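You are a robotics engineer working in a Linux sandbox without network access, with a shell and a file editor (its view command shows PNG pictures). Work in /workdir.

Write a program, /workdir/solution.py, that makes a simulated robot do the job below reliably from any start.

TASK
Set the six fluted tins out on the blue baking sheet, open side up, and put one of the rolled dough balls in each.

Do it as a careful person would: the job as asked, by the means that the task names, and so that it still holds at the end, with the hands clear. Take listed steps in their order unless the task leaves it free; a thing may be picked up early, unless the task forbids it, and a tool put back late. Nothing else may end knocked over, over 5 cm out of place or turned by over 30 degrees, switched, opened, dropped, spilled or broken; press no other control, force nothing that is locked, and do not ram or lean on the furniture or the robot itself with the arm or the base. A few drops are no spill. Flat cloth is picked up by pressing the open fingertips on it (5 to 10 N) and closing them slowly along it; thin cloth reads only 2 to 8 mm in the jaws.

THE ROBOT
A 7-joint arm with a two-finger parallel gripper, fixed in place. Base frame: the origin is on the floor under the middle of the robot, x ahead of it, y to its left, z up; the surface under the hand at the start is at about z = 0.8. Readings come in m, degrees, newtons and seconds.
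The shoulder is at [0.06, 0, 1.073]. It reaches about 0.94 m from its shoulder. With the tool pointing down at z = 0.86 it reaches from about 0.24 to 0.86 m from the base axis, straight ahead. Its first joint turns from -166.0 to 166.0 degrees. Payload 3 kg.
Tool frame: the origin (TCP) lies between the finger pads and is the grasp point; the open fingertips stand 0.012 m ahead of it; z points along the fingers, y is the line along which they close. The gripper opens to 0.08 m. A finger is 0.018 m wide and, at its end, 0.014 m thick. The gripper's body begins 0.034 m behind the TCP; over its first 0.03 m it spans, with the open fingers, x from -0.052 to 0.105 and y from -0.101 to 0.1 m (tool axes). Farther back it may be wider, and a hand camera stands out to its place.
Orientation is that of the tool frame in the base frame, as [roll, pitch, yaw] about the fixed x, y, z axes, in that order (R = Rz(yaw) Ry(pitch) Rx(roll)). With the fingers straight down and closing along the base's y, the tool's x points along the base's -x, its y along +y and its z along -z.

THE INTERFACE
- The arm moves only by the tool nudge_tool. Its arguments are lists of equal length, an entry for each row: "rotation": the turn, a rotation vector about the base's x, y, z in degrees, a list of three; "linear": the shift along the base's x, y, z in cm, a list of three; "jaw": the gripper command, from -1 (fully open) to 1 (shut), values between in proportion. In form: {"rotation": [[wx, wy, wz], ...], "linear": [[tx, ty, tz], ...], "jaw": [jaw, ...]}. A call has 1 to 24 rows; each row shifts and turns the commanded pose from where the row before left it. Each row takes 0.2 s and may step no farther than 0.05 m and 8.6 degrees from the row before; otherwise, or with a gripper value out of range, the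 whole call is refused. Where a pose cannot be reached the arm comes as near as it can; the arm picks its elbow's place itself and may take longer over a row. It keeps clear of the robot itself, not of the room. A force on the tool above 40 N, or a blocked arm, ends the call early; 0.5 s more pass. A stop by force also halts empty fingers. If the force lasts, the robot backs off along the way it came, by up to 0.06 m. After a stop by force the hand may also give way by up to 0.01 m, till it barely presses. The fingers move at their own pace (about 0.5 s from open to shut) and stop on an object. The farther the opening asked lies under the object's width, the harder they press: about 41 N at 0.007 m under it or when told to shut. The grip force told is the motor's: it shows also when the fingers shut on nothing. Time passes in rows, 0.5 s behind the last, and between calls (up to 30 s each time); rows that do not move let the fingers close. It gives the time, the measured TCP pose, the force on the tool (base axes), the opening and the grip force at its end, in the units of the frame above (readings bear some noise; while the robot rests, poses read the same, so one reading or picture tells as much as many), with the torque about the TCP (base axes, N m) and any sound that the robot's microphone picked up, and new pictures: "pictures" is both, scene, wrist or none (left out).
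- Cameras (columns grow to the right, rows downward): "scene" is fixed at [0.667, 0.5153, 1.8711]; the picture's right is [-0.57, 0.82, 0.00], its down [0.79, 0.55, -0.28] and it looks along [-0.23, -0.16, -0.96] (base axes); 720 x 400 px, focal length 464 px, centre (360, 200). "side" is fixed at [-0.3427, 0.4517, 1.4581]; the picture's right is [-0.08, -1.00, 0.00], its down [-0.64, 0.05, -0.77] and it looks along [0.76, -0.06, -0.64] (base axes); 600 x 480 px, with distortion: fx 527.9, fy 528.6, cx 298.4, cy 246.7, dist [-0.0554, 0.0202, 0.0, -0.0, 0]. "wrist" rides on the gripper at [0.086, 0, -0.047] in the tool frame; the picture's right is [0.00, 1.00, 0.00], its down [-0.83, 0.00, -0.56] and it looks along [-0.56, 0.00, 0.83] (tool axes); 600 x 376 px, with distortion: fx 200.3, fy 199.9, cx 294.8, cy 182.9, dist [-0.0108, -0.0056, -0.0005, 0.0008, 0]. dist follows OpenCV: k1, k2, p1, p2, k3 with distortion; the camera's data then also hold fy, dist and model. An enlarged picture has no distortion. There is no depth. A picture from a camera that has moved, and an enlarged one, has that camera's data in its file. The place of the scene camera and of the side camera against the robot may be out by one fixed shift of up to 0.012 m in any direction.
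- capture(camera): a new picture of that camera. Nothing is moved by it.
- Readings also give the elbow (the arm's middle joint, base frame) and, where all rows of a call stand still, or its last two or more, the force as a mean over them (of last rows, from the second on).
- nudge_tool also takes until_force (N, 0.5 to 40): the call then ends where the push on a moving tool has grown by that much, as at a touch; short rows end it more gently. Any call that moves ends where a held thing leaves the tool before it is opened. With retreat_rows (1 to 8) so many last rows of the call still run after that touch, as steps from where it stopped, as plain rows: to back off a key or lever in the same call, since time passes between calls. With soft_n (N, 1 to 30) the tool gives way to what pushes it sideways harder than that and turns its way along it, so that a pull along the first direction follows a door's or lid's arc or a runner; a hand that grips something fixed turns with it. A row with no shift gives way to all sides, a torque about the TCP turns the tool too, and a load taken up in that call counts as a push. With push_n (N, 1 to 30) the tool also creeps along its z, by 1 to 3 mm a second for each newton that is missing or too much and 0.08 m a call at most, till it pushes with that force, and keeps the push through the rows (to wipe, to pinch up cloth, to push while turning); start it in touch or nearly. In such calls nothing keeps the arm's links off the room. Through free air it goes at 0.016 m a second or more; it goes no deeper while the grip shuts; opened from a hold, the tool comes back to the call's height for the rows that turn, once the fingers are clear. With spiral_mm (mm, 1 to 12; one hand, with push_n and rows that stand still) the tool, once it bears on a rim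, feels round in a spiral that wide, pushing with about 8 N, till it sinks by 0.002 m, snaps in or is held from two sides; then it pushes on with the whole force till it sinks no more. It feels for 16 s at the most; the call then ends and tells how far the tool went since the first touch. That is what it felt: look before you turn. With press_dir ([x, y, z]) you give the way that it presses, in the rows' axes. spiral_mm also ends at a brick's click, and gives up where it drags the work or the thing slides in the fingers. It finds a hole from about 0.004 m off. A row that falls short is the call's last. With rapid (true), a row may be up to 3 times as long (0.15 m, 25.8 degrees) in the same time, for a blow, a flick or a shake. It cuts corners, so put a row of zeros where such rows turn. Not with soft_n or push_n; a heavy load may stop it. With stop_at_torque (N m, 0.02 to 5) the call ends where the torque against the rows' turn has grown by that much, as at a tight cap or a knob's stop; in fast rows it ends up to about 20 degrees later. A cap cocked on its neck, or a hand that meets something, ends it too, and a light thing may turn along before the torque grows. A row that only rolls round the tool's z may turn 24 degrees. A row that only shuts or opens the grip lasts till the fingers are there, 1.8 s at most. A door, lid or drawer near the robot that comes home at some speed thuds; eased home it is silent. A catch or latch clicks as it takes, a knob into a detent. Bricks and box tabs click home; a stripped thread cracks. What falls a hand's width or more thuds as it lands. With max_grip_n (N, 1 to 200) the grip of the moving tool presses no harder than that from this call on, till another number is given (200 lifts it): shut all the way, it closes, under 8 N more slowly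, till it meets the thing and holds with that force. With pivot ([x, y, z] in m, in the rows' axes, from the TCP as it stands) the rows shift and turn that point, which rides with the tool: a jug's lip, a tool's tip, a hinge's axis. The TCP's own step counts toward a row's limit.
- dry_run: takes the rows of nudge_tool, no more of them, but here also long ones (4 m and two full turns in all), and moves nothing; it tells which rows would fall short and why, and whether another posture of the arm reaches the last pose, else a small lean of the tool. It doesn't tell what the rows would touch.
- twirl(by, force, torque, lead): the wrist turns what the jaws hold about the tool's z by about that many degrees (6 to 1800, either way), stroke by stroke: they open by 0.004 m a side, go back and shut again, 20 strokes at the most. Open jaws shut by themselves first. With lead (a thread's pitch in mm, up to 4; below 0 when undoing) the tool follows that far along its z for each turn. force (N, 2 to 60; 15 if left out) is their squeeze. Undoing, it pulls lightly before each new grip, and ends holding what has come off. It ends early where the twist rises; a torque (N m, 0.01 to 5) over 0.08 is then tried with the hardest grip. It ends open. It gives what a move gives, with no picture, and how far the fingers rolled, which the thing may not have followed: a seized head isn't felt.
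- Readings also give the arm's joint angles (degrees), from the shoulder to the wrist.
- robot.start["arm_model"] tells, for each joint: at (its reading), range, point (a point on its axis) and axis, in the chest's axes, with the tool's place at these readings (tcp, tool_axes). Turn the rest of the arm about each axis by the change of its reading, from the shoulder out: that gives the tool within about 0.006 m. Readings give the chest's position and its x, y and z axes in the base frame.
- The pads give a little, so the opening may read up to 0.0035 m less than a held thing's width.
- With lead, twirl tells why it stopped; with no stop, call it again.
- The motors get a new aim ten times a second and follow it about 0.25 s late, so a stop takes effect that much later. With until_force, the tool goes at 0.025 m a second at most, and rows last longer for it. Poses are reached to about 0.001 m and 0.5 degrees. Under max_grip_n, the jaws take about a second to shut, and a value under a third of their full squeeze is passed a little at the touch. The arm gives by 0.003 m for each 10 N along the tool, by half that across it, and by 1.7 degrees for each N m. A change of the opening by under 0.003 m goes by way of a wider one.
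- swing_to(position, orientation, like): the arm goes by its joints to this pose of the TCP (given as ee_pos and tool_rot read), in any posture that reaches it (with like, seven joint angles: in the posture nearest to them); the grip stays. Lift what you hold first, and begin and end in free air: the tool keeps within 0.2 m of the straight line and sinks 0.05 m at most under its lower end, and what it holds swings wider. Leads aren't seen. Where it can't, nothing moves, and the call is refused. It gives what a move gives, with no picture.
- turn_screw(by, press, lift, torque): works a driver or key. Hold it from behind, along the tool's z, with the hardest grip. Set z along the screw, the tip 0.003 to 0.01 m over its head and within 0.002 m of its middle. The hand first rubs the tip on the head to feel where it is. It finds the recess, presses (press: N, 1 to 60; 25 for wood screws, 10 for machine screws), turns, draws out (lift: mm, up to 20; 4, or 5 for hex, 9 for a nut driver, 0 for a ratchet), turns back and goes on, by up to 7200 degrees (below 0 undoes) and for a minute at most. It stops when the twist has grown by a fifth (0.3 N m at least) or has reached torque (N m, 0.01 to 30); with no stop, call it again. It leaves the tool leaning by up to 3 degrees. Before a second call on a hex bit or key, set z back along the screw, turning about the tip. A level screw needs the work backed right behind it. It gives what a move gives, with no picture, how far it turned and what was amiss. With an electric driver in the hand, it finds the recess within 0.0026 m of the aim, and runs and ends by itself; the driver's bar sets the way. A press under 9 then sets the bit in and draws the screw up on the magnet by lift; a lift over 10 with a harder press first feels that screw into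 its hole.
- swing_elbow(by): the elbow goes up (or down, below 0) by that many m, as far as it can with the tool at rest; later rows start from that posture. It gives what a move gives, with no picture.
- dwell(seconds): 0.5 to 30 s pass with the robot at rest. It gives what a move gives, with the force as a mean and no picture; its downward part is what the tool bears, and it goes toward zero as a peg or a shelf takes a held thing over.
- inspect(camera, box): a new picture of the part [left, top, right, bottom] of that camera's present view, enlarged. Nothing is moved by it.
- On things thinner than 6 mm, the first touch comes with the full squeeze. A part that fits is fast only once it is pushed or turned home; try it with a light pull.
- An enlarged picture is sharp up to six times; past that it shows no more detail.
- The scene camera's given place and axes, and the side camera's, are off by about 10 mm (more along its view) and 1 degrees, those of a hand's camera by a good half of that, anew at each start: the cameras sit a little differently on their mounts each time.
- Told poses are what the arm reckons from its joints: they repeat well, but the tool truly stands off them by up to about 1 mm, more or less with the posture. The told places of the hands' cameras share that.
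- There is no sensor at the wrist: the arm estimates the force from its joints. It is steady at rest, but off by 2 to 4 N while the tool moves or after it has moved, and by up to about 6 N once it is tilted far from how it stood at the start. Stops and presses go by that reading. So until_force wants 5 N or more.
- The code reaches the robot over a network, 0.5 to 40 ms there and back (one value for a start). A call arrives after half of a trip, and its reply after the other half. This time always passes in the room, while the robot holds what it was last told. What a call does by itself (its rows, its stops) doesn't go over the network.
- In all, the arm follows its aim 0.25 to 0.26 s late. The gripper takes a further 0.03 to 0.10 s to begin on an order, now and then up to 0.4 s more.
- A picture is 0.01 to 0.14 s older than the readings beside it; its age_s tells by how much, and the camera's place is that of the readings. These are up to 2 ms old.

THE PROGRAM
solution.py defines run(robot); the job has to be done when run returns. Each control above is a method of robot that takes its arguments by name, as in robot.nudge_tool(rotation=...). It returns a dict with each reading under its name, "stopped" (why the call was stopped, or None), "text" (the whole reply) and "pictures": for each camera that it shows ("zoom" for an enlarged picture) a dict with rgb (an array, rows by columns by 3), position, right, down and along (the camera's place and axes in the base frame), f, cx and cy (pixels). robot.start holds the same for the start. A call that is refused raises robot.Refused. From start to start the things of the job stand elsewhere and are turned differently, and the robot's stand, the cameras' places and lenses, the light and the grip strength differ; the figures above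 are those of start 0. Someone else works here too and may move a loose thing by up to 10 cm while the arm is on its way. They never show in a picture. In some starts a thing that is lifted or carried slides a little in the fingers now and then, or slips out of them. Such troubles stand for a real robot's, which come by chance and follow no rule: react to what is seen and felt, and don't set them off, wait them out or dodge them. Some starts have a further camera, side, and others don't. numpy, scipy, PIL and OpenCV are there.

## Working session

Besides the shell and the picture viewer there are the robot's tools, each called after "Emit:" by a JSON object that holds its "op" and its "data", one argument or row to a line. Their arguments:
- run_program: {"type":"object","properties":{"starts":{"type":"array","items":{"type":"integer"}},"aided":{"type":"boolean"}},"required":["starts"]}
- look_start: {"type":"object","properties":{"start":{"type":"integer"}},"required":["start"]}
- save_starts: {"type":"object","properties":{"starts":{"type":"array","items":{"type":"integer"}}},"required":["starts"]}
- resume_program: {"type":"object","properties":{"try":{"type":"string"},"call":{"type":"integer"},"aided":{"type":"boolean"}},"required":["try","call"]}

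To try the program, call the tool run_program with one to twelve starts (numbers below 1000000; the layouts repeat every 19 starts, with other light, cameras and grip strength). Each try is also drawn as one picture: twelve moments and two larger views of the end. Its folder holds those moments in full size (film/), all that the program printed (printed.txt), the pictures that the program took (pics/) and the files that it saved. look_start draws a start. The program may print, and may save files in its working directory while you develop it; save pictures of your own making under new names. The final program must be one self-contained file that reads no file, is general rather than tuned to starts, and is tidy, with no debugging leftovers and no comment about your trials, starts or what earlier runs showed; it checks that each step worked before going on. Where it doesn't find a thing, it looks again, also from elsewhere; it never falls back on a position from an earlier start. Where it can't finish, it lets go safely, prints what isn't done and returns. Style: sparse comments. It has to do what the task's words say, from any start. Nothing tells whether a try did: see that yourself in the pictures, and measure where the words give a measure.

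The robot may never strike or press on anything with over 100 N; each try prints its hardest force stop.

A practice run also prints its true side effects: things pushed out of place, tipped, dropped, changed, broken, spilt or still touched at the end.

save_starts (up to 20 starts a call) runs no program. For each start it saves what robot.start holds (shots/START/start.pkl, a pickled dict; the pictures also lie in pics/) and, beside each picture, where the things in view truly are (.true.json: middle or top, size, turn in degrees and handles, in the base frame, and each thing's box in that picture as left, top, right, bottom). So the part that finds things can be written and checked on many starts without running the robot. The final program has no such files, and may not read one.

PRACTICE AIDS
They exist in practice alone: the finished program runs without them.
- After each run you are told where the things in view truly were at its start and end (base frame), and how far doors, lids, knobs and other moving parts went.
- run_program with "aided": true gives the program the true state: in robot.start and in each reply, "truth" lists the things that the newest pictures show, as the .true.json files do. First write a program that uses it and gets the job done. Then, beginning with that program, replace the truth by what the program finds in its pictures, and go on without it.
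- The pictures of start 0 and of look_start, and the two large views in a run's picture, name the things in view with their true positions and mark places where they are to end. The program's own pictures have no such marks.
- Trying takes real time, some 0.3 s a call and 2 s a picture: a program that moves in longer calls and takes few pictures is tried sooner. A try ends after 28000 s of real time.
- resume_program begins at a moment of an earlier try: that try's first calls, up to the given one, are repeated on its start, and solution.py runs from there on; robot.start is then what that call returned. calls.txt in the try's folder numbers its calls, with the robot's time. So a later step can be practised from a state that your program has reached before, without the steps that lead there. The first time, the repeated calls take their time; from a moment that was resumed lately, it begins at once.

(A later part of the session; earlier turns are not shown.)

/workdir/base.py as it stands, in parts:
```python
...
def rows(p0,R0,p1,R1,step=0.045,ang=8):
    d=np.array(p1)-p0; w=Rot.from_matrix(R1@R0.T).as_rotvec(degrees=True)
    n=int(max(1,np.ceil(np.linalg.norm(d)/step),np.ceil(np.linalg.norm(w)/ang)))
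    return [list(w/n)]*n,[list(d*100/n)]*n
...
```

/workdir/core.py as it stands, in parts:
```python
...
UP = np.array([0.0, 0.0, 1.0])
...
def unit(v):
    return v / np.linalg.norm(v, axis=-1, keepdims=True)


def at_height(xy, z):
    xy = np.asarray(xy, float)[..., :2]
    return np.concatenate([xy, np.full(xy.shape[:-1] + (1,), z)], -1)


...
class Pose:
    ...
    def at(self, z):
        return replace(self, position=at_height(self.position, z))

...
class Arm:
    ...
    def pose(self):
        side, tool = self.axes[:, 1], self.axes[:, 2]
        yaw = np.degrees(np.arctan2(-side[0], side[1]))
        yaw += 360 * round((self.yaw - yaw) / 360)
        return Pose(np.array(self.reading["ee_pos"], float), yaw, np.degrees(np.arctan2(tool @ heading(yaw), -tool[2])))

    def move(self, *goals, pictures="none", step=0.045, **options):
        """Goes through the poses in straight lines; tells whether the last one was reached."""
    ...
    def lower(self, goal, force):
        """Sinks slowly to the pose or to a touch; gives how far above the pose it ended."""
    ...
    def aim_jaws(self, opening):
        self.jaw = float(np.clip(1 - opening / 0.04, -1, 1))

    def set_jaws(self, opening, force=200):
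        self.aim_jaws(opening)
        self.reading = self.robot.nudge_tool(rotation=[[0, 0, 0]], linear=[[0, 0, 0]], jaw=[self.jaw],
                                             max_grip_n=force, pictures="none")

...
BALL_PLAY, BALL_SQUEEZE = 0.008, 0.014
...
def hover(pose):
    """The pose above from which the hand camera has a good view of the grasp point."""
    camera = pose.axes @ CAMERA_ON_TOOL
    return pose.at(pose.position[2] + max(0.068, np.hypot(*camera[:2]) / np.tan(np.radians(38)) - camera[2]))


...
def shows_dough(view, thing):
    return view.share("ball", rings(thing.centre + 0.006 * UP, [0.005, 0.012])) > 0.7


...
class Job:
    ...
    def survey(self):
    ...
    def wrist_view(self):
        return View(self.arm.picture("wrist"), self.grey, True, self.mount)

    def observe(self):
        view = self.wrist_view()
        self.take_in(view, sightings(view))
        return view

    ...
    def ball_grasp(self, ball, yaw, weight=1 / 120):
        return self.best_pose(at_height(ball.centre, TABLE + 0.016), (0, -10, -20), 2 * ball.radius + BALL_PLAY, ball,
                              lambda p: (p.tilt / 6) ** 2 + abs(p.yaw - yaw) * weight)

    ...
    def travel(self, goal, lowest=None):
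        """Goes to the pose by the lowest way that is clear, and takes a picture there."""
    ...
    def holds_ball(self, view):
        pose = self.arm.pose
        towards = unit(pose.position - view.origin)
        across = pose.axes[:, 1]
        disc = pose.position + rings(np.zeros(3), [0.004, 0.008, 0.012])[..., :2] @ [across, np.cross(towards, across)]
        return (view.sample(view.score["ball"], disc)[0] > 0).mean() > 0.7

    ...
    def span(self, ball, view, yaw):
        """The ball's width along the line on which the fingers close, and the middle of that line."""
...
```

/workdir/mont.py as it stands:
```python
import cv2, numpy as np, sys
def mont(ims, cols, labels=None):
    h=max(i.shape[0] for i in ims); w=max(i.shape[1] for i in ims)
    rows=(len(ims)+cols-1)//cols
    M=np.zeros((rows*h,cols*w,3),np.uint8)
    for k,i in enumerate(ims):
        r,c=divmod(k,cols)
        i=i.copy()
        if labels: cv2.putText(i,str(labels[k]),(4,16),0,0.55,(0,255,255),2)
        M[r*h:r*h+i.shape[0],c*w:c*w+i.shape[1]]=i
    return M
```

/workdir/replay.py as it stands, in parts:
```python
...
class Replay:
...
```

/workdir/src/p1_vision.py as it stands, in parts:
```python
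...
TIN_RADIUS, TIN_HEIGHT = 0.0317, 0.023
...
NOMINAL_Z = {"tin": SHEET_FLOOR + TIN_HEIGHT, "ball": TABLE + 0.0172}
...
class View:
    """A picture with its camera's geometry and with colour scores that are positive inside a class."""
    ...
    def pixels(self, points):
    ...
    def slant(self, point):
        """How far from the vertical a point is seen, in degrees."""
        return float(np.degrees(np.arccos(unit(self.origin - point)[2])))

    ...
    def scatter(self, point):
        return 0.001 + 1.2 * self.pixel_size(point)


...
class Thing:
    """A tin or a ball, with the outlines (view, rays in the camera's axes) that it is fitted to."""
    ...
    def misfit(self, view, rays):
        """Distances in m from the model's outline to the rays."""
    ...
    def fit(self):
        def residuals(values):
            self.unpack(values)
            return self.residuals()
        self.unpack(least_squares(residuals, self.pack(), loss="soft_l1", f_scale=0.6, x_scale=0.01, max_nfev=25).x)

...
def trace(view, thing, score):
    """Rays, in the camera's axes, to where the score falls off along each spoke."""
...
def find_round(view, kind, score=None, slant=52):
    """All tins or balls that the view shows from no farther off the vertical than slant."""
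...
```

```bash
cd /workdir && cat > src/exp1.py <<'E'

# ---- experiment
def _experiment(job):
    arm = job.arm
    job.survey()
    out = []
    def w(): return f"{arm.reading['width']*1000:.1f}/{arm.reading['finger_force']:.1f}"
    def dwell(s):
        arm.reading = arm.robot.dwell(seconds=s)
    def A(d, log):
        arm.set_jaws(0, 1); log.append(w())
    def B(d, log):
        arm.set_jaws(d - 0.007); log.append(w()); arm.set_jaws(0, 1); log.append(w())
    def C(d, log):
        arm.set_jaws(d - 0.014, 1); log.append(w())
    def D(d, log):
        arm.set_jaws(d - 0.009); log.append(w())
    def E(d, log):
        for k in (0.005, 0.009, 0.013):
            arm.set_jaws(d - k); log.append(w())
    def F(d, log):
        arm.set_jaws(d - 0.014); log.append(w())
        for _ in range(4):
            dwell(0.5); log.append(w())
    variants = [A, B, C, D, E, F]
    off = int(abs(arm.robot.start['ee_pos'][0]) * 1e4) % 6
    n = 0
    for ball in sorted(job.supply, key=job.ball_cost):
        if n >= 12: break
        if ball not in job.things: continue
        _, grasp = job.ball_grasp(ball, arm.pose.yaw)
        if grasp is None: continue
        arm.aim_jaws(2 * ball.radius + BALL_PLAY)
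        job.travel(hover(grasp))
        view = job.observe()
        if ball not in job.things or ball.outlines[-1][0] is not view: continue
        d, centre = job.span(ball, view, grasp.yaw)
        grasp = replace(grasp, position=at_height(centre, grasp.position[2]))
        arm.move(grasp.at(grasp.position[2] + 0.042))
        if arm.lower(grasp, 7) > 0.005:
            arm.move(hover(grasp)); continue
        v = variants[(n + off) % 6]; n += 1
        log = []; t0 = arm.reading['t']; k0 = arm.robot.n
        v(d, log)
        t1 = arm.reading['t']
        log.append('|')
        ok = arm.move(hover(grasp), step=0.02); log.append(w() + ('' if ok else '!'))
        up = hover(grasp)
        side = replace(up, position=up.position + 0.12 * unit(at_height(job.sheet.centre - up.position, 0)) + 0.03 * UP)
        ok = arm.move(side, step=0.03); log.append(w() + ('' if ok else '!'))
        ok = arm.move(up, step=0.03); log.append(w() + ('' if ok else '!'))
        dwell(1.5); log.append(w())
        ok = arm.move(up, pictures='wrist'); log.append(w() + ('' if ok else '!'))
        view = job.wrist_view()
        held = job.holds_ball(view) and not shows_dough(view, ball)
        t2 = arm.reading['t']
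        if held:
            arm.move(grasp.at(grasp.position[2] + 0.008), step=0.03)
        arm.set_jaws(d + 0.012)
        arm.move(up)
        out.append(f"{v.__name__} #{k0} d={d*1000:.0f} z={grasp.position[2]:.3f} grip {t1-t0:.1f}s {' '.join(log)} carry {t2-t1:.1f}s {'HELD' if held else 'lost'}")
        open('exp.txt', 'w').write('\n'.join(out) + '\n')
Job.work = _experiment
Job.report = lambda s: None
E
cat core.py src/dev.py src/exp1.py > solution.py; python3 -c "import solution"
```

```text
(no output)
```

Emit:
{"op": "run_program", "data": {
  "starts": [0,12,13,9]
}}

```text
start 0: the program ran to its end; ended at 208 s after 136 calls; force stops 0; side effects: none; picture: runs/011_start0/film.png
truly, at the start (base frame, m): blue baking sheet middle [0.672, 0.191, 0.804], turned -45.0 degrees; fluted tin middle [0.544, 0.627, 0.812], turned -129.0 degrees; fluted tin middle [0.605, 0.336, 0.816], turned 158.0 degrees; fluted tin middle [0.509, 0.421, 0.82], turned 163.0 degrees; fluted tin middle [0.625, 0.443, 0.82], turned -45.0 degrees; fluted tin middle [0.621, 0.571, 0.82], turned -45.0 degrees; fluted tin middle [0.698, 0.506, 0.82], turned 134.0 degrees; dough ball middle [0.319, 0.694, 0.818]; dough ball middle [0.323, 0.627, 0.819]; dough ball middle [0.399, 0.587, 0.82]; dough ball middle [0.458, 0.536, 0.82]; dough ball middle [0.211, 0.746, 0.819]; dough ball middle [0.255, 0.666, 0.82]; dough ball middle [0.343, 0.545, 0.817]; dough ball middle [0.139, 0.741, 0.819]; dough ball middle [0.176, 0.663, 0.82]
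truly, at the end (base frame, m): blue baking sheet middle [0.672, 0.191, 0.804], turned -45.0 degrees; fluted tin middle [0.544, 0.627, 0.812], turned -129.0 degrees; fluted tin middle [0.605, 0.336, 0.816], turned 158.0 degrees; fluted tin middle [0.509, 0.421, 0.82], turned 163.0 degrees; fluted tin middle [0.625, 0.443, 0.82], turned -45.0 degrees; fluted tin middle [0.621, 0.571, 0.82], turned -45.0 degrees; fluted tin middle [0.698, 0.506, 0.82], turned 134.0 degrees; dough ball middle [0.32, 0.694, 0.818]; dough ball middle [0.323, 0.626, 0.819]; dough ball middle [0.398, 0.585, 0.822]; dough ball middle [0.458, 0.536, 0.821]; dough ball middle [0.211, 0.746, 0.819]; dough ball middle [0.254, 0.666, 0.821]; dough ball middle [0.364, 0.524, 0.819]; dough ball middle [0.139, 0.741, 0.819]; dough ball middle [0.176, 0.663, 0.82]
calls 136 tin 0/0 ball 0/0 looks 0 real 349s

start 12: the program ran to its end; ended at 228 s after 155 calls; force stops 0; side effects: none; picture: runs/011_start12/film.png
truly, at the start (base frame, m): blue baking sheet middle [0.51, -0.39, 0.804], turned -90.0 degrees; fluted tin middle [0.687, 0.035, 0.812], turned 15.0 degrees; fluted tin middle [0.539, -0.077, 0.82], turned -179.0 degrees; fluted tin middle [0.566, -0.247, 0.812], turned -24.0 degrees; fluted tin middle [0.655, -0.179, 0.82], turned -90.0 degrees; fluted tin middle [0.743, -0.085, 0.82], turned -90.0 degrees; fluted tin middle [0.762, -0.183, 0.82], turned 28.0 degrees; dough ball middle [0.616, 0.215, 0.818]; dough ball middle [0.572, 0.165, 0.819]; dough ball middle [0.597, 0.083, 0.82]; dough ball middle [0.603, 0.005, 0.82]; dough ball middle [0.577, 0.329, 0.819]; dough ball middle [0.551, 0.241, 0.82]; dough ball middle [0.528, 0.093, 0.817]; dough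 ball middle [0.522, 0.376, 0.819]; dough ball middle [0.493, 0.294, 0.82]
truly, at the end (base frame, m): blue baking sheet middle [0.51, -0.39, 0.804], turned -90.0 degrees; fluted tin middle [0.687, 0.035, 0.812], turned 15.0 degrees; fluted tin middle [0.539, -0.077, 0.82], turned -179.0 degrees; fluted tin middle [0.566, -0.247, 0.812], turned -24.0 degrees; fluted tin middle [0.655, -0.179, 0.82], turned -90.0 degrees; fluted tin middle [0.743, -0.085, 0.82], turned -90.0 degrees; fluted tin middle [0.762, -0.183, 0.82], turned 28.0 degrees; dough ball middle [0.616, 0.215, 0.818]; dough ball middle [0.57, 0.166, 0.82]; dough ball middle [0.596, 0.082, 0.821]; dough ball middle [0.602, 0.004, 0.821]; dough ball middle [0.577, 0.329, 0.819]; dough ball middle [0.551, 0.241, 0.821]; dough ball middle [0.526, 0.093, 0.818]; dough ball middle [0.522, 0.376, 0.819]; dough ball middle [0.493, 0.294, 0.82]
calls 155 tin 0/0 ball 0/0 looks 0 real 385s

start 13: the program ran to its end; ended at 208 s after 138 calls; force stops 0; side effects: none; picture: runs/011_start13/film.png
truly, at the start (base frame, m): blue baking sheet middle [0.742, 0.203, 0.804], turned -42.0 degrees; fluted tin middle [0.567, 0.63, 0.812], turned 35.0 degrees; fluted tin middle [0.595, 0.395, 0.82], turned 70.0 degrees; fluted tin middle [0.629, 0.509, 0.82], turned -45.0 degrees; fluted tin middle [0.696, 0.443, 0.82], turned -45.0 degrees; fluted tin middle [0.691, 0.555, 0.82], turned -134.0 degrees; fluted tin middle [0.758, 0.505, 0.82], turned -45.0 degrees; dough ball middle [0.39, 0.694, 0.818]; dough ball middle [0.393, 0.627, 0.819]; dough ball middle [0.469, 0.587, 0.82]; dough ball middle [0.529, 0.536, 0.82]; dough ball middle [0.281, 0.747, 0.819]; dough ball middle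 [0.325, 0.666, 0.82]; dough ball middle [0.413, 0.545, 0.817]; dough ball middle [0.209, 0.741, 0.819]; dough ball middle [0.247, 0.663, 0.82]
truly, at the end (base frame, m): blue baking sheet middle [0.742, 0.203, 0.804], turned -42.0 degrees; fluted tin middle [0.567, 0.63, 0.812], turned 35.0 degrees; fluted tin middle [0.595, 0.395, 0.82], turned 70.0 degrees; fluted tin middle [0.629, 0.509, 0.82], turned -45.0 degrees; fluted tin middle [0.696, 0.443, 0.82], turned -45.0 degrees; fluted tin middle [0.691, 0.555, 0.82], turned -134.0 degrees; fluted tin middle [0.758, 0.505, 0.82], turned -45.0 degrees; dough ball middle [0.389, 0.694, 0.819]; dough ball middle [0.392, 0.627, 0.82]; dough ball middle [0.469, 0.585, 0.821]; dough ball middle [0.528, 0.534, 0.821]; dough ball middle [0.281, 0.747, 0.819]; dough ball middle [0.324, 0.666, 0.821]; dough ball middle [0.414, 0.544, 0.819]; dough ball middle [0.209, 0.741, 0.819]; dough ball middle [0.247, 0.663, 0.82]
calls 138 tin 0/0 ball 0/0 looks 0 real 282s

start 9: the program ran to its end; ended at 194 s after 124 calls; force stops 0; side effects: none; picture: runs/011_start9/film.png
truly, at the start (base frame, m): blue baking sheet middle [0.707, 0.156, 0.804], turned -45.0 degrees; fluted tin middle [0.495, 0.374, 0.816], turned 74.0 degrees; fluted tin middle [0.614, 0.318, 0.82], turned -67.0 degrees; fluted tin middle [0.629, 0.506, 0.82], turned 134.0 degrees; fluted tin middle [0.527, 0.59, 0.812], turned 144.0 degrees; fluted tin middle [0.67, 0.583, 0.818], turned -43.0 degrees; fluted tin middle [0.723, 0.47, 0.82], turned -45.0 degrees; dough ball middle [0.355, 0.658, 0.818]; dough ball middle [0.358, 0.592, 0.819]; dough ball middle [0.434, 0.551, 0.82]; dough ball middle [0.493, 0.5,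 0.82]; dough ball middle [0.246, 0.711, 0.819]; dough ball middle [0.29, 0.63, 0.82]; dough ball middle [0.378, 0.51, 0.817]; dough ball middle [0.174, 0.705, 0.819]; dough ball middle [0.212, 0.628, 0.82]
truly, at the end (base frame, m): blue baking sheet middle [0.707, 0.156, 0.804], turned -45.0 degrees; fluted tin middle [0.495, 0.374, 0.816], turned 74.0 degrees; fluted tin middle [0.614, 0.318, 0.82], turned -67.0 degrees; fluted tin middle [0.629, 0.506, 0.82], turned 134.0 degrees; fluted tin middle [0.527, 0.59, 0.812], turned 144.0 degrees; fluted tin middle [0.67, 0.583, 0.818], turned -43.0 degrees; fluted tin middle [0.723, 0.47, 0.82], turned -45.0 degrees; dough ball middle [0.352, 0.658, 0.819]; dough ball middle [0.358, 0.593, 0.82]; dough ball middle [0.433, 0.553, 0.823]; dough ball middle [0.494, 0.502, 0.822]; dough ball middle [0.246, 0.711, 0.819]; dough ball middle [0.29, 0.631, 0.821]; dough ball middle [0.378, 0.509, 0.818]; dough ball middle [0.174, 0.705, 0.819]; dough ball middle [0.212, 0.628, 0.82]
calls 124 tin 0/0 ball 0/0 looks 0 real 268s
```

```bash
cd /workdir && for f in runs/011_*/exp.txt; do s=${f#runs/011_start}; sed "s/^\(.\) /\1 s${s%%/*} /" $f; done | sort
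```

```text
A s0 #10 d=54 z=0.816 grip 1.7s 46.4/0.5 | 42.6/0.6 42.4/1.4 42.4/0.6 42.4/0.1 42.4/0.2 carry 7.2s HELD
A s0 #88 d=53 z=0.816 grip 1.7s 43.9/0.9 | 40.2/1.1 40.2/0.3 40.2/0.9 40.0/0.7 40.0/0.7 carry 7.1s HELD
A s12 #77 d=49 z=0.816 grip 1.9s 42.2/0.7 | 38.6/0.6 38.6/0.9 38.4/0.2 38.4/0.4 38.4/1.2 carry 7.2s HELD
A s13 #103 d=56 z=0.816 grip 1.9s 49.0/0.3 | 45.1/1.5 45.0/0.6 45.0/0.4 41.4/0.5 41.4/0.7 carry 7.2s HELD
A s13 #26 d=56 z=0.816 grip 1.9s 49.2/0.1 | 43.1/1.2 43.0/1.2 42.9/0.7 42.9/1.3 42.9/0.5 carry 7.2s HELD
A s9 #76 d=49 z=0.816 grip 2.0s 42.4/0.4 | 36.4/1.0 36.4/0.7 36.2/0.4 36.2/0.6 36.2/1.2 carry 7.6s HELD
B s0 #100 d=56 z=0.816 grip 2.3s 48.8/0.6 45.1/0.7 | 45.0/0.6 44.9/0.4 41.3/1.6 41.3/1.5 41.1/0.7 carry 7.2s HELD
B s0 #22 d=55 z=0.816 grip 6.7s 48.6/0.9 44.5/1.1 | 44.5/0.4 44.5/0.6 44.5/0.5 40.6/0.8 40.6/1.0 carry 7.2s HELD
B s12 #10 d=54 z=0.816 grip 1.6s 47.2/0.9 47.2/0.4 | 42.8/1.3 42.8/1.1 42.8/0.6 42.8/1.1 42.8/0.3 carry 7.6s HELD
B s12 #89 d=51 z=0.816 grip 2.6s 44.2/0.5 40.8/0.3 | 40.6/1.1 40.6/0.5 40.6/0.8 34.8/0.7 34.6/1.2 carry 7.1s HELD
B s13 #115 d=51 z=0.816 grip 1.4s 42.0/1.4 41.9/0.8 | 38.2/0.1 38.1/0.6 38.1/0.6 34.4/0.8 34.4/0.7 carry 7.7s HELD
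B s13 #38 d=48 z=0.816 grip 2.8s 40.4/0.2 33.9/0.7 | 33.8/0.7 33.8/0.6 33.8/0.4 30.1/1.1 30.1/0.9 carry 7.2s HELD
B s9 #10 d=54 z=0.816 grip 2.4s 46.8/0.1 41.6/0.7 | 41.4/1.2 35.8/1.5 35.8/1.0 35.8/1.2 35.8/0.4 carry 7.1s HELD
B s9 #88 d=52 z=0.816 grip 2.7s 45.2/0.0 39.6/0.6 | 34.0/1.3 33.8/1.8 33.8/0.6 33.6/1.0 33.6/0.5 carry 7.2s HELD
C s0 #113 d=51 z=0.816 grip 1.6s 44.4/0.0 | 40.6/0.5 36.7/1.3 36.7/0.5! 36.7/0.4 36.7/1.2 carry 7.2s HELD
C s0 #35 d=48 z=0.816 grip 2.5s 40.9/0.8 | 37.0/0.8 36.2/0.8 36.4/4.3! 34.3/0.1 34.3/0.1 carry 8.0s lost
C s12 #102 d=55 z=0.816 grip 1.8s 50.0/0.5 | 46.2/0.6 42.6/1.1 42.4/0.5 42.4/1.2 42.4/0.8 carry 7.7s HELD
C s12 #23 d=56 z=0.816 grip 1.7s 46.4/0.8 | 46.2/1.4 42.8/1.5 42.6/0.6 42.6/0.6 42.4/0.8 carry 7.7s HELD
C s13 #128 d=50 z=0.816 grip 1.8s 41.9/0.7 | 38.1/0.2 38.1/0.6 38.1/0.5 36.5/0.0 36.5/0.0! carry 7.6s lost
C s13 #51 d=53 z=0.816 grip 1.9s 43.3/0.8 | 42.7/0.4 39.0/1.4! 39.0/0.9 39.0/0.6 39.0/0.6 carry 7.0s HELD
C s9 #101 d=56 z=0.816 grip 1.7s 50.2/0.9 | 44.2/0.4 44.0/0.7 44.0/0.8 44.0/0.5 44.0/0.4 carry 7.3s HELD
C s9 #23 d=55 z=0.816 grip 1.9s 48.4/0.5 | 44.8/1.3 44.8/1.2 44.6/1.3 41.6/1.3 41.6/0.0! carry 7.4s lost
D s0 #125 d=50 z=0.816 grip 1.7s 41.5/0.5 | 41.4/0.3 41.4/0.1 41.4/0.4 41.4/0.2 41.4/0.0 carry 7.1s HELD
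D s0 #46 d=52 z=0.816 grip 0.9s 43.7/0.5 | 43.5/0.2 43.5/0.2 43.5/0.9 43.5/0.6 43.5/0.5 carry 7.3s HELD
D s12 #114 d=51 z=0.816 grip 1.5s 42.0/0.0 | 42.0/0.1 42.0/0.1 42.0/0.0 42.0/0.0 42.0/0.1 carry 7.2s lost
D s12 #35 d=48 z=0.816 grip 1.0s 38.8/0.9 | 38.8/0.2 38.8/0.3 38.8/0.6 38.8/0.2 38.8/0.5 carry 7.2s HELD
D s13 #63 d=54 z=0.816 grip 1.7s 36.1/2.9 | 45.0/0.1 45.0/0.1 45.0/0.2 45.0/0.1 45.0/0.0 carry 7.1s lost
D s9 #113 d=50 z=0.816 grip 1.7s 41.2/0.9 | 41.2/0.2 41.2/0.3 41.2/0.1 41.2/0.4 41.2/0.0 carry 7.1s HELD
D s9 #34 d=48 z=0.816 grip 0.9s 39.0/1.5 | 38.8/0.2 38.8/0.9 38.8/0.1 38.8/0.4 38.8/0.3 carry 7.4s HELD
E s0 #58 d=53 z=0.816 grip 3.0s 48.1/0.4 43.7/0.5 39.9/0.3 | 39.8/1.0 39.8/0.8 39.8/0.7 39.8/0.0 39.8/0.7 carry 7.1s HELD
E s12 #125 d=51 z=0.816 grip 2.8s 46.2/0.4 42.6/0.7 38.0/1.0 | 37.8/1.2 37.8/0.3 37.8/0.1 37.8/0.5 37.8/0.7 carry 7.2s HELD
E s12 #47 d=52 z=0.816 grip 2.3s 46.8/0.2 43.2/0.7 38.8/1.7 | 38.6/0.8 38.6/0.6 38.4/1.3 38.4/1.1 38.4/0.1 carry 7.1s HELD
E s13 #74 d=50 z=0.816 grip 3.8s 45.2/0.7 41.3/0.3 36.7/1.5 | 36.7/0.4 36.7/0.1 36.6/0.4 36.6/0.7 36.6/0.3 carry 7.3s HELD
E s9 #46 d=52 z=0.816 grip 7.2s 47.8/0.8 41.6/0.8 40.0/0.6 | 39.8/1.0 39.8/0.6 39.8/0.5 39.8/0.9 39.8/0.3 carry 7.3s HELD
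F s0 #72 d=49 z=0.816 grip 5.8s 33.4/1.7 35.4/1.1 35.4/0.5 35.4/0.5 35.4/0.4 | 35.4/0.3 35.4/0.2 35.4/0.2 35.4/0.7 35.4/0.3 carry 7.4s HELD
F s12 #140 d=48 z=0.816 grip 5.7s 32.6/2.0 34.6/0.9 34.6/0.5 34.6/0.7 34.6/1.1 | 34.4/0.1 34.4/0.5 34.4/0.0 34.4/0.1 34.4/0.4 carry 7.4s HELD
F s12 #61 d=53 z=0.816 grip 4.9s 40.0/1.6 40.0/0.9 40.0/1.8 40.0/0.8 36.8/1.9 | 39.8/0.0 39.8/0.4 39.8/0.5 39.8/0.1 39.8/0.1 carry 7.1s HELD
F s13 #10 d=54 z=0.816 grip 5.8s 37.6/1.9 39.8/0.1 39.7/0.3 39.7/0.4 39.7/0.2 | 39.7/0.1 39.7/0.2 39.7/0.7 39.7/0.4 39.7/0.4 carry 7.2s HELD
F s13 #88 d=53 z=0.816 grip 5.0s 38.0/1.4 38.3/0.6 39.3/0.1 39.3/0.1 39.3/0.1 | 39.3/0.0 39.3/0.1 39.3/0.1 39.3/0.0 39.3/0.1 carry 7.1s lost
F s9 #60 d=54 z=0.816 grip 5.7s 38.4/1.3 38.8/1.3 37.8/1.2 39.8/0.6 39.8/0.3 | 39.8/0.0 39.8/0.4 39.8/0.1 39.8/0.4 39.8/0.3 carry 7.1s HELD
```

```bash
cd /workdir && cat replay.py; sed -n '1,200p' runs/010_start4/log.txt | cut -c1-170 | sed -n '8,45p;85,125p'
```

```text
import pickle,sys,numpy as np,cv2,time
import core
from core import *
from mont import mont
class Replay:
    class Refused(Exception): pass
    def __init__(s,run):
        s.rec=pickle.load(open(f'runs/{run}/rec.pkl','rb')); s.start=s.rec[0][2]; s.n=0
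    def __getattr__(s,name):
        def call(**k):
            s.n+=1; assert s.rec[s.n][0]==name,(s.n,name,s.rec[s.n][0]); return s.rec[s.n][2]
        return call
def draw(job):
    R=job.relief
    h=np.where(R.heights>0,R.heights,R.floor)-TABLE
    I=cv2.applyColorMap((np.sqrt(np.clip(h/0.15,0,1))*255).astype(np.uint8),cv2.COLORMAP_TURBO); I[R.inset==0]=90
    I=cv2.resize(I,None,fx=3,fy=3,interpolation=cv2.INTER_NEAREST)
    px=lambda p:(int((p[1]-R.corner[1])/R.STEP*3+1.5),int((p[0]-R.corner[0])/R.STEP*3+1.5))
    for t in job.things: cv2.circle(I,px(t.centre),int(t.radius/R.STEP*3),(255,255,255) if t.kind=='tin' else (0,200,255),1)
    for sl in job.sheet.slots(): cv2.circle(I,px(sl),3,(255,0,255),-1)
    c=np.mean([px(t.centre) for t in job.things if t.kind=='tin'],0).astype(int)
    I=cv2.copyMakeBorder(I,300,300,300,300,cv2.BORDER_CONSTANT)
    return I[c[1]+300-260:c[1]+300+200,c[0]+300-300:c[0]+300+300]
if __name__=='__main__':
    ims=[]
    for run in sys.argv[1:]:
        t0=time.time(); job=Job(Replay(run)); job.survey(); ims.append(draw(job)); print(run,time.time()-t0)
    cv2.imwrite('tmp/a.png',mont(ims,min(3,len(ims)),sys.argv[1:]))
  #7 t=21.2 rows=14 [0.6392, 0.4156, 1.0095] w=0.0800 ff=0.0 F [1.5, -0.3, -0.3] j7=-86 {'pictures': 'wrist'}  
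   mount [0.0027, -0.0068, 0.0043, 0.0144, -0.0029, -0.0119] sheet [0.7201, 0.1808, 0.804] [0.1701, 0.1169]
      tin[0.5651, 0.467, 0.831] r=0.0317 lean=2 n=5
      tin[0.6301, 0.5261, 0.8305] r=0.0317 lean=1 n=5
      tin[0.6935, 0.4567, 0.8305] r=0.0316 lean=2 n=5
      tin[0.5082, 0.3666, 0.8227] r=0.0317 lean=2 n=5
      tin[0.7589, 0.5162, 0.8302] r=0.0316 lean=2 n=3
      tin[0.6815, 0.608, 0.8293] r=0.0316 lean=4 n=2
      ball[0.5294, 0.5338, 0.817] r=0.0288 lean=0 n=4
      ball[0.327, 0.6637, 0.8177] r=0.0296 lean=0 n=3
      ball[0.2486, 0.6607, 0.818] r=0.0292 lean=0 n=2
      ball[0.4698, 0.5846, 0.8167] r=0.0297 lean=0 n=3
      ball[0.3932, 0.6269, 0.8168] r=0.0288 lean=0 n=3
      ball[0.3272, 0.5858, 0.8171] r=0.0278 lean=0 n=3
      ball[0.391, 0.6907, 0.8171] r=0.0267 lean=0 n=3
      ball[0.2827, 0.7434, 0.8175] r=0.0269 lean=0 n=2
      ball[0.4139, 0.5448, 0.8155] r=0.0253 lean=0 n=3
      ball[0.2398, 0.5453, 0.8172] r=0.0266 lean=0 n=1
      ball[0.2395, 0.4629, 0.8172] r=0.0262 lean=0 n=1
      ball[0.3022, 0.5167, 0.8172] r=0.0270 lean=0 n=1
      ball[0.1821, 0.5049, 0.8172] r=0.0253 lean=0 n=1
      ball[0.183, 0.6123, 0.8172] r=0.0289 lean=0 n=1
move_tin [6]
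  #8 t=33.3 rows=17 [0.5639, 0.4665, 0.8948] w=0.0770 ff=0.0 F [1.4, 0.0, 3.7] j7=39 {'pictures': 'wrist'}  
observe
pick_and_place_tin tin[0.565, 0.4672, 0.8306] r=0.0318 lean=2 n=6 pose[0.565, 0.4672, 0.8266] yaw=-12 rel=-55 tilt=0 L=0.601 [0.6395, 0.4901, 0.829]
  #9 t=34.5 rows=1 [0.5653, 0.4682, 0.8623] w=0.0770 ff=0.2 F [-0.8, -0.5, -0.7] j7=38 {}  
  #10 t=36.6 rows=8 [0.5661, 0.4668, 0.8255] w=0.0770 ff=0.2 F [1.7, -0.1, 1.0] j7=37 {'until_force': 7}  
  #11 t=38.1 rows=1 [0.5661, 0.4669, 0.8257] w=0.0606 ff=12.8 F [2.1, -0.9, 0.7] j7=37 {'max_grip_n': 15}  
  #12 t=39.3 rows=3 [0.5641, 0.4677, 0.8717] w=0.0606 ff=12.2 F [2.0, 0.2, -0.2] j7=38 {}  
  #13 t=43.1 rows=12 [0.6842, 0.074, 0.8787] w=0.0606 ff=13.1 F [1.6, -1.9, 0.8] j7=24 {'pictures': 'wrist'}  
  #14 t=44.6 rows=1 [0.6846, 0.073, 0.8406] w=0.0606 ff=12.5 F [1.4, -0.2, -0.1] j7=22 {}  
  #15 t=46.4 rows=5 [0.6839, 0.0737, 0.8218] w=0.0606 ff=12.6 F [2.2, -1.1, 0.6] j7=21 {'until_force': 5} stopped in row 5: the force on the tool changed by as much as wa
  #16 t=47.5 rows=1 [0.6838, 0.0737, 0.8217] w=0.0766 ff=0.0 F [2.2, -0.6, -0.9] j7=21 {'max_grip_n': 200}  
  #17 t=48.5 rows=2 [0.6835, 0.074, 0.8896] w=0.0766 ff=0.1 F [2.1, 0.3, 0.2] j7=25 {'pictures': 'wrist'}  
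observe
     new tin[0.683, 0.0747, 0.8256] r=0.0317 lean=3 n=1
move_tin [5]
look_at [0.5082, 0.3667, 0.8226] 0.2200
  #42 t=89.6 rows=2 [0.5324, 0.4162, 0.9565] w=0.0768 ff=0.0 F [1.2, -0.2, 1.8] j7=-27 {'pictures': 'wrist'}  
observe
move_tin [3]
  #43 t=91.0 rows=2 [0.5085, 0.3666, 0.8863] w=0.0768 ff=0.1 F [-0.5, -0.4, 1.9] j7=-27 {'pictures': 'wrist'}  
observe
look_at [0.5082, 0.3666, 0.8225] 0.2200
  #44 t=92.0 rows=2 [0.5318, 0.4161, 0.9568] w=0.0768 ff=0.1 F [1.3, -0.7, -0.5] j7=-28 {'pictures': 'wrist'}  
observe
move_tin [3]
  #45 t=93.5 rows=2 [0.5078, 0.3667, 0.8867] w=0.0768 ff=0.1 F [1.6, -0.5, 0.5] j7=-27 {'pictures': 'wrist'}  
observe
look_at [0.5082, 0.3666, 0.8225] 0.2200
  #46 t=94.6 rows=2 [0.5318, 0.4166, 0.9562] w=0.0768 ff=0.2 F [0.0, -1.6, 1.6] j7=-27 {'pictures': 'wrist'}  
observe
move_tin [3]
  #47 t=96.1 rows=2 [0.508, 0.3666, 0.8854] w=0.0768 ff=0.1 F [-0.9, 0.0, 1.4] j7=-27 {'pictures': 'wrist'}  
observe
look_at [0.5082, 0.3667, 0.8226] 0.2200
  #48 t=97.1 rows=2 [0.5319, 0.417, 0.9568] w=0.0768 ff=0.0 F [1.4, -0.9, 0.9] j7=-28 {'pictures': 'wrist'}  
observe
move_tin [3]
  #49 t=98.6 rows=2 [0.5079, 0.3672, 0.8864] w=0.0768 ff=0.0 F [-0.7, 0.7, 2.2] j7=-27 {'pictures': 'wrist'}  
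observe
look_at [0.5081, 0.3667, 0.8225] 0.2200
  #50 t=99.6 rows=2 [0.5323, 0.4157, 0.9567] w=0.0768 ff=0.1 F [0.2, 0.2, 1.7] j7=-27 {'pictures': 'wrist'}  
observe
move_tin [3]
  #51 t=101.3 rows=2 [0.5086, 0.367, 0.8881] w=0.0768 ff=0.2 F [2.1, 0.2, 1.7] j7=-27 {'pictures': 'wrist'}  
observe
look_at [0.5082, 0.3666, 0.8236] 0.2200
  #52 t=102.3 rows=2 [0.5318, 0.4161, 0.9559] w=0.0768 ff=0.1 F [-0.1, 1.0, 1.9] j7=-27 {'pictures': 'wrist'}  
observe
move_tin [3]
  #53 t=104.0 rows=2 [0.5087, 0.3663, 0.8878] w=0.0768 ff=0.1 F [0.6, 0.8, 2.1] j7=-27 {'pictures': 'wrist'}  
observe
look_at [0.5082, 0.3667, 0.8237] 0.2200
  #54 t=104.9 rows=2 [0.5315, 0.4172, 0.9554] w=0.0768 ff=0.1 F [-0.1, -0.2, -0.3] j7=-27 {'pictures': 'wrist'}  
observe
move_tin [3]
  #55 t=106.7 rows=2 [0.5083, 0.3659, 0.8874] w=0.0768 ff=0.0 F [1.7, -1.5, 1.8] j7=-27 {'pictures': 'wrist'}  
```

```bash
cd /workdir && cat > tmp/d1.py <<'E'
import sys; sys.path.insert(0,'.')
from replay import *
R=Replay('010_start4'); job=Job(R); job.survey()
ims=[]
for k in (43,44):
    pic=R.rec[k][2]['pictures']['wrist']
    v=View(pic,job.grey,True,job.mount)
    c=np.array([0.5082,0.3666,0.8226])
    print(k,'slant',v.slant(c),[ (np.round(t.centre,4).tolist(),len(t.outlines[0][1])) for t in find_round(v,'tin')])
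    th=Thing('tin',at_height(c,NOMINAL_Z['tin']),TIN_RADIUS)
    im=pic['rgb'][...,::-1].copy()
    im=cv2.resize(im,None,fx=2,fy=2)
    for it in range(2):
        rays=trace(v,th,v.score['tin']); th.outlines=[(v,rays)]; th.fit()
        m=np.abs(th.misfit(v,rays)); print(len(rays),np.round(th.centre,4),th.radius,(m<0.001+0.7*v.scatter(th.centre)).sum(), np.round(m*1000).astype(int))
    for p in v.pixels(v.origin+(rays@v.axes)*0.2): cv2.circle(im,(int(p[0]*2+0.5),int(p[1]*2+0.5)),2,(0,0,255),-1)
    ims.append(im[100:600,350:850])
    ims.append(cv2.resize(cv2.cvtColor(((v.score['tin']>0)*255).astype(np.uint8),cv2.COLOR_GRAY2BGR),None,fx=2,fy=2)[100:600,350:850])
cv2.imwrite('tmp/a.png',cv2.resize(np.hstack(ims),None,fx=.75,fy=.75))
E
python3 tmp/d1.py
```

```text
43 slant 25.02182783436541 []
24 [0.5086 0.3673 0.8246] 0.03164158537844767 24 [0 1 0 0 1 0 0 1 1 0 1 1 0 1 1 0 1 1 0 0 1 1 1 0]
24 [0.5086 0.3673 0.8244] 0.03163985082749801 24 [0 1 0 0 1 0 0 1 1 0 1 1 0 1 1 0 1 1 0 0 1 1 1 0]
44 slant 7.004556061796458 [([0.508, 0.3667, 0.8239], 48)]
48 [0.508  0.3667 0.8238] 0.03160218548999486 48 [0 1 1 0 1 1 0 1 0 0 1 0 0 1 0 0 1 0 0 1 1 0 1 0 0 1 0 0 1 1 0 1 1 0 1 1 0
 1 0 0 1 1 0 0 1 1 1 1]
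48 [0.508  0.3667 0.8238] 0.031602183299865375 48 [0 1 1 0 1 1 0 1 0 0 1 1 0 1 1 0 1 1 0 1 1 0 1 0 0 1 0 0 1 1 0 1 1 0 1 1 0
 1 0 0 1 1 0 0 1 0 1 1]
```

View /workdir/tmp/a.png

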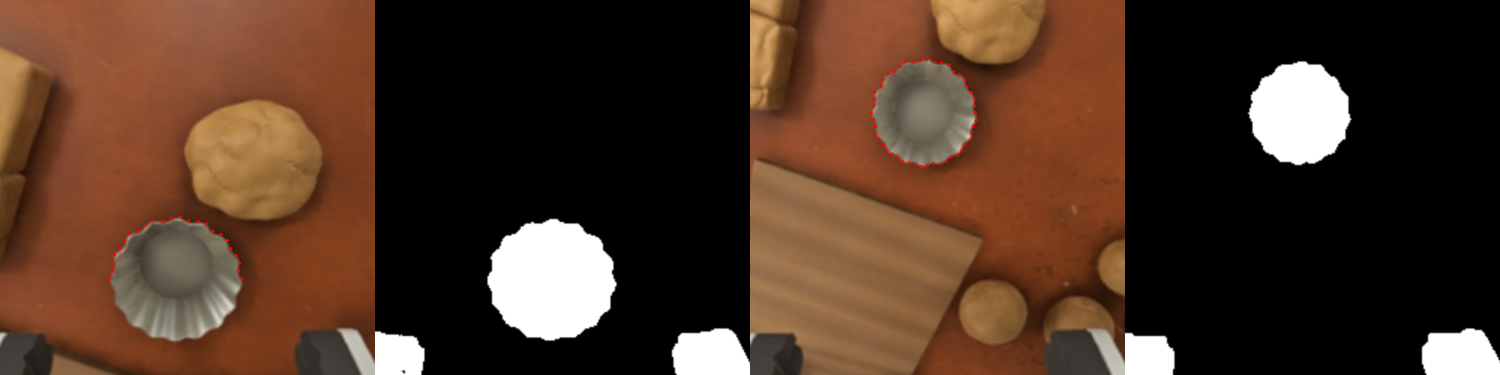

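```bash
cd /workdir && ls shots/0 shots/0/pics; python3 - <<'E'
import json,glob,pickle,numpy as np
from scipy.spatial.transform import Rotation
for f in sorted(glob.glob('shots/0/pics/*.true.json')):
    d=json.load(open(f)); L=d if isinstance(d,list) else d.get('things',d)
    print(f,len(L),[x.get('name','?')[:5] for x in L])
for s in list(range(0,19,2))+[1000,1003,1007]:
    st=pickle.load(open(f'shots/{s}/start.pkl','rb')); p=st['pictures']['wrist']
    R=Rotation.from_euler('xyz',st['tool_rot'],degrees=True).as_matrix()
    rgb=p['rgb'].astype(float); dark=(rgb.max(2)<70)&(np.abs(rgb[...,0]-rgb[...,2])<12)
    cols=np.r_[190:240,355:400]; rows=np.where(dark[200:,cols].mean(1)>0.15)[0]
    print(s,np.round((np.array(p['position'])-st['ee_pos'])@R,4),np.round(np.array(p['along'])@R,3),round(p['f']),round(p['cx']),round(p['cy']),rgb.shape,rows[0]+200 if len(rows) else None)
E
```

```text
shots/0:
pics
start.pkl

shots/0/pics:
000_scene.json
000_scene.png
000_scene.true.json
000_side.json
000_side.png
000_side.true.json
000_wrist.json
000_wrist.png
000_wrist.true.json
shots/0/pics/000_scene.true.json 16 ['blue ', 'flute', 'flute', 'flute', 'flute', 'flute', 'flute', 'dough', 'dough', 'dough', 'dough', 'dough', 'dough', 'dough', 'dough', 'dough']
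shots/0/pics/000_side.true.json 16 ['blue ', 'flute', 'flute', 'flute', 'flute', 'flute', 'flute', 'dough', 'dough', 'dough', 'dough', 'dough', 'dough', 'dough', 'dough', 'dough']
shots/0/pics/000_wrist.true.json 16 ['blue ', 'flute', 'flute', 'flute', 'flute', 'flute', 'flute', 'dough', 'dough', 'dough', 'dough', 'dough', 'dough', 'dough', 'dough', 'dough']
0 [ 0.0854 -0.0005 -0.0469] [-0.564 -0.002  0.826] 200 295 183 (376, 600, 3) 246
2 [ 0.0861  0.0006 -0.0469] [-0.563  0.     0.827] 200 295 183 (376, 600, 3) 260
4 [ 0.0854 -0.0005 -0.0473] [-0.561 -0.001  0.828] 200 295 183 (376, 600, 3) 272
6 [ 0.086   0.0005 -0.0468] [-0.562 -0.001  0.827] 200 295 183 (376, 600, 3) 263
8 [ 0.0856  0.0008 -0.0469] [-0.563 -0.002  0.827] 200 295 183 (376, 600, 3) 241
10 [ 0.0855 -0.0003 -0.047 ] [-0.563 -0.     0.827] 200 295 183 (376, 600, 3) 278
12 [ 0.0865  0.0008 -0.047 ] [-0.563  0.001  0.827] 200 295 183 (376, 600, 3) 233
14 [ 0.0861  0.0006 -0.047 ] [-0.562  0.001  0.827] 200 295 183 (376, 600, 3) 255
16 [ 0.0857  0.0008 -0.0473] [-0.561  0.     0.828] 200 295 183 (376, 600, 3) 253
18 [ 0.0858 -0.0012 -0.0468] [-0.564 -0.001  0.826] 200 295 183 (376, 600, 3) 244
1000 [ 0.086  -0.0007 -0.047 ] [-0.561 -0.001  0.828] 200 295 183 (376, 600, 3) 264
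1003 [ 0.0851 -0.0002 -0.047 ] [-0.561 -0.001  0.828] 200 295 183 (376, 600, 3) 272
1007 [ 0.0848 -0.0002 -0.047 ] [-0.562 -0.     0.827] 200 295 183 (376, 600, 3) 271
```

```bash
cd /workdir && nproc && cat > tmp/d2.py <<'E'
import sys,re; sys.path.insert(0,'.')
from replay import *
ims=[]
for run in ('011_start9','011_start13'):
    R=Replay(run); job=Job(R); job.survey()
    ks=[k for k,(n,a,r) in enumerate(R.rec) if n=='nudge_tool' and 'wrist' in (r.get('pictures') or {}) and k>8 and r['width']>0.055]
    for k in ks[-8::2]:
        pic=R.rec[k][2]['pictures']['wrist']; v=View(pic,job.grey,True,job.mount)
        im=pic['rgb'][...,::-1].copy()
        for t in find_round(v,'ball'):
            for p in v.pixels(v.origin+(t.outlines[0][1]@v.axes)*0.2): cv2.circle(im,(int(p[0]+0.5),int(p[1]+0.5)),1,(0,0,255),-1)
        ims.append(im[:300,100:500])
cv2.imwrite('tmp/a.png',mont(ims,4,['']*len(ims)))
E
python3 tmp/d2.py
```

```text
2
```

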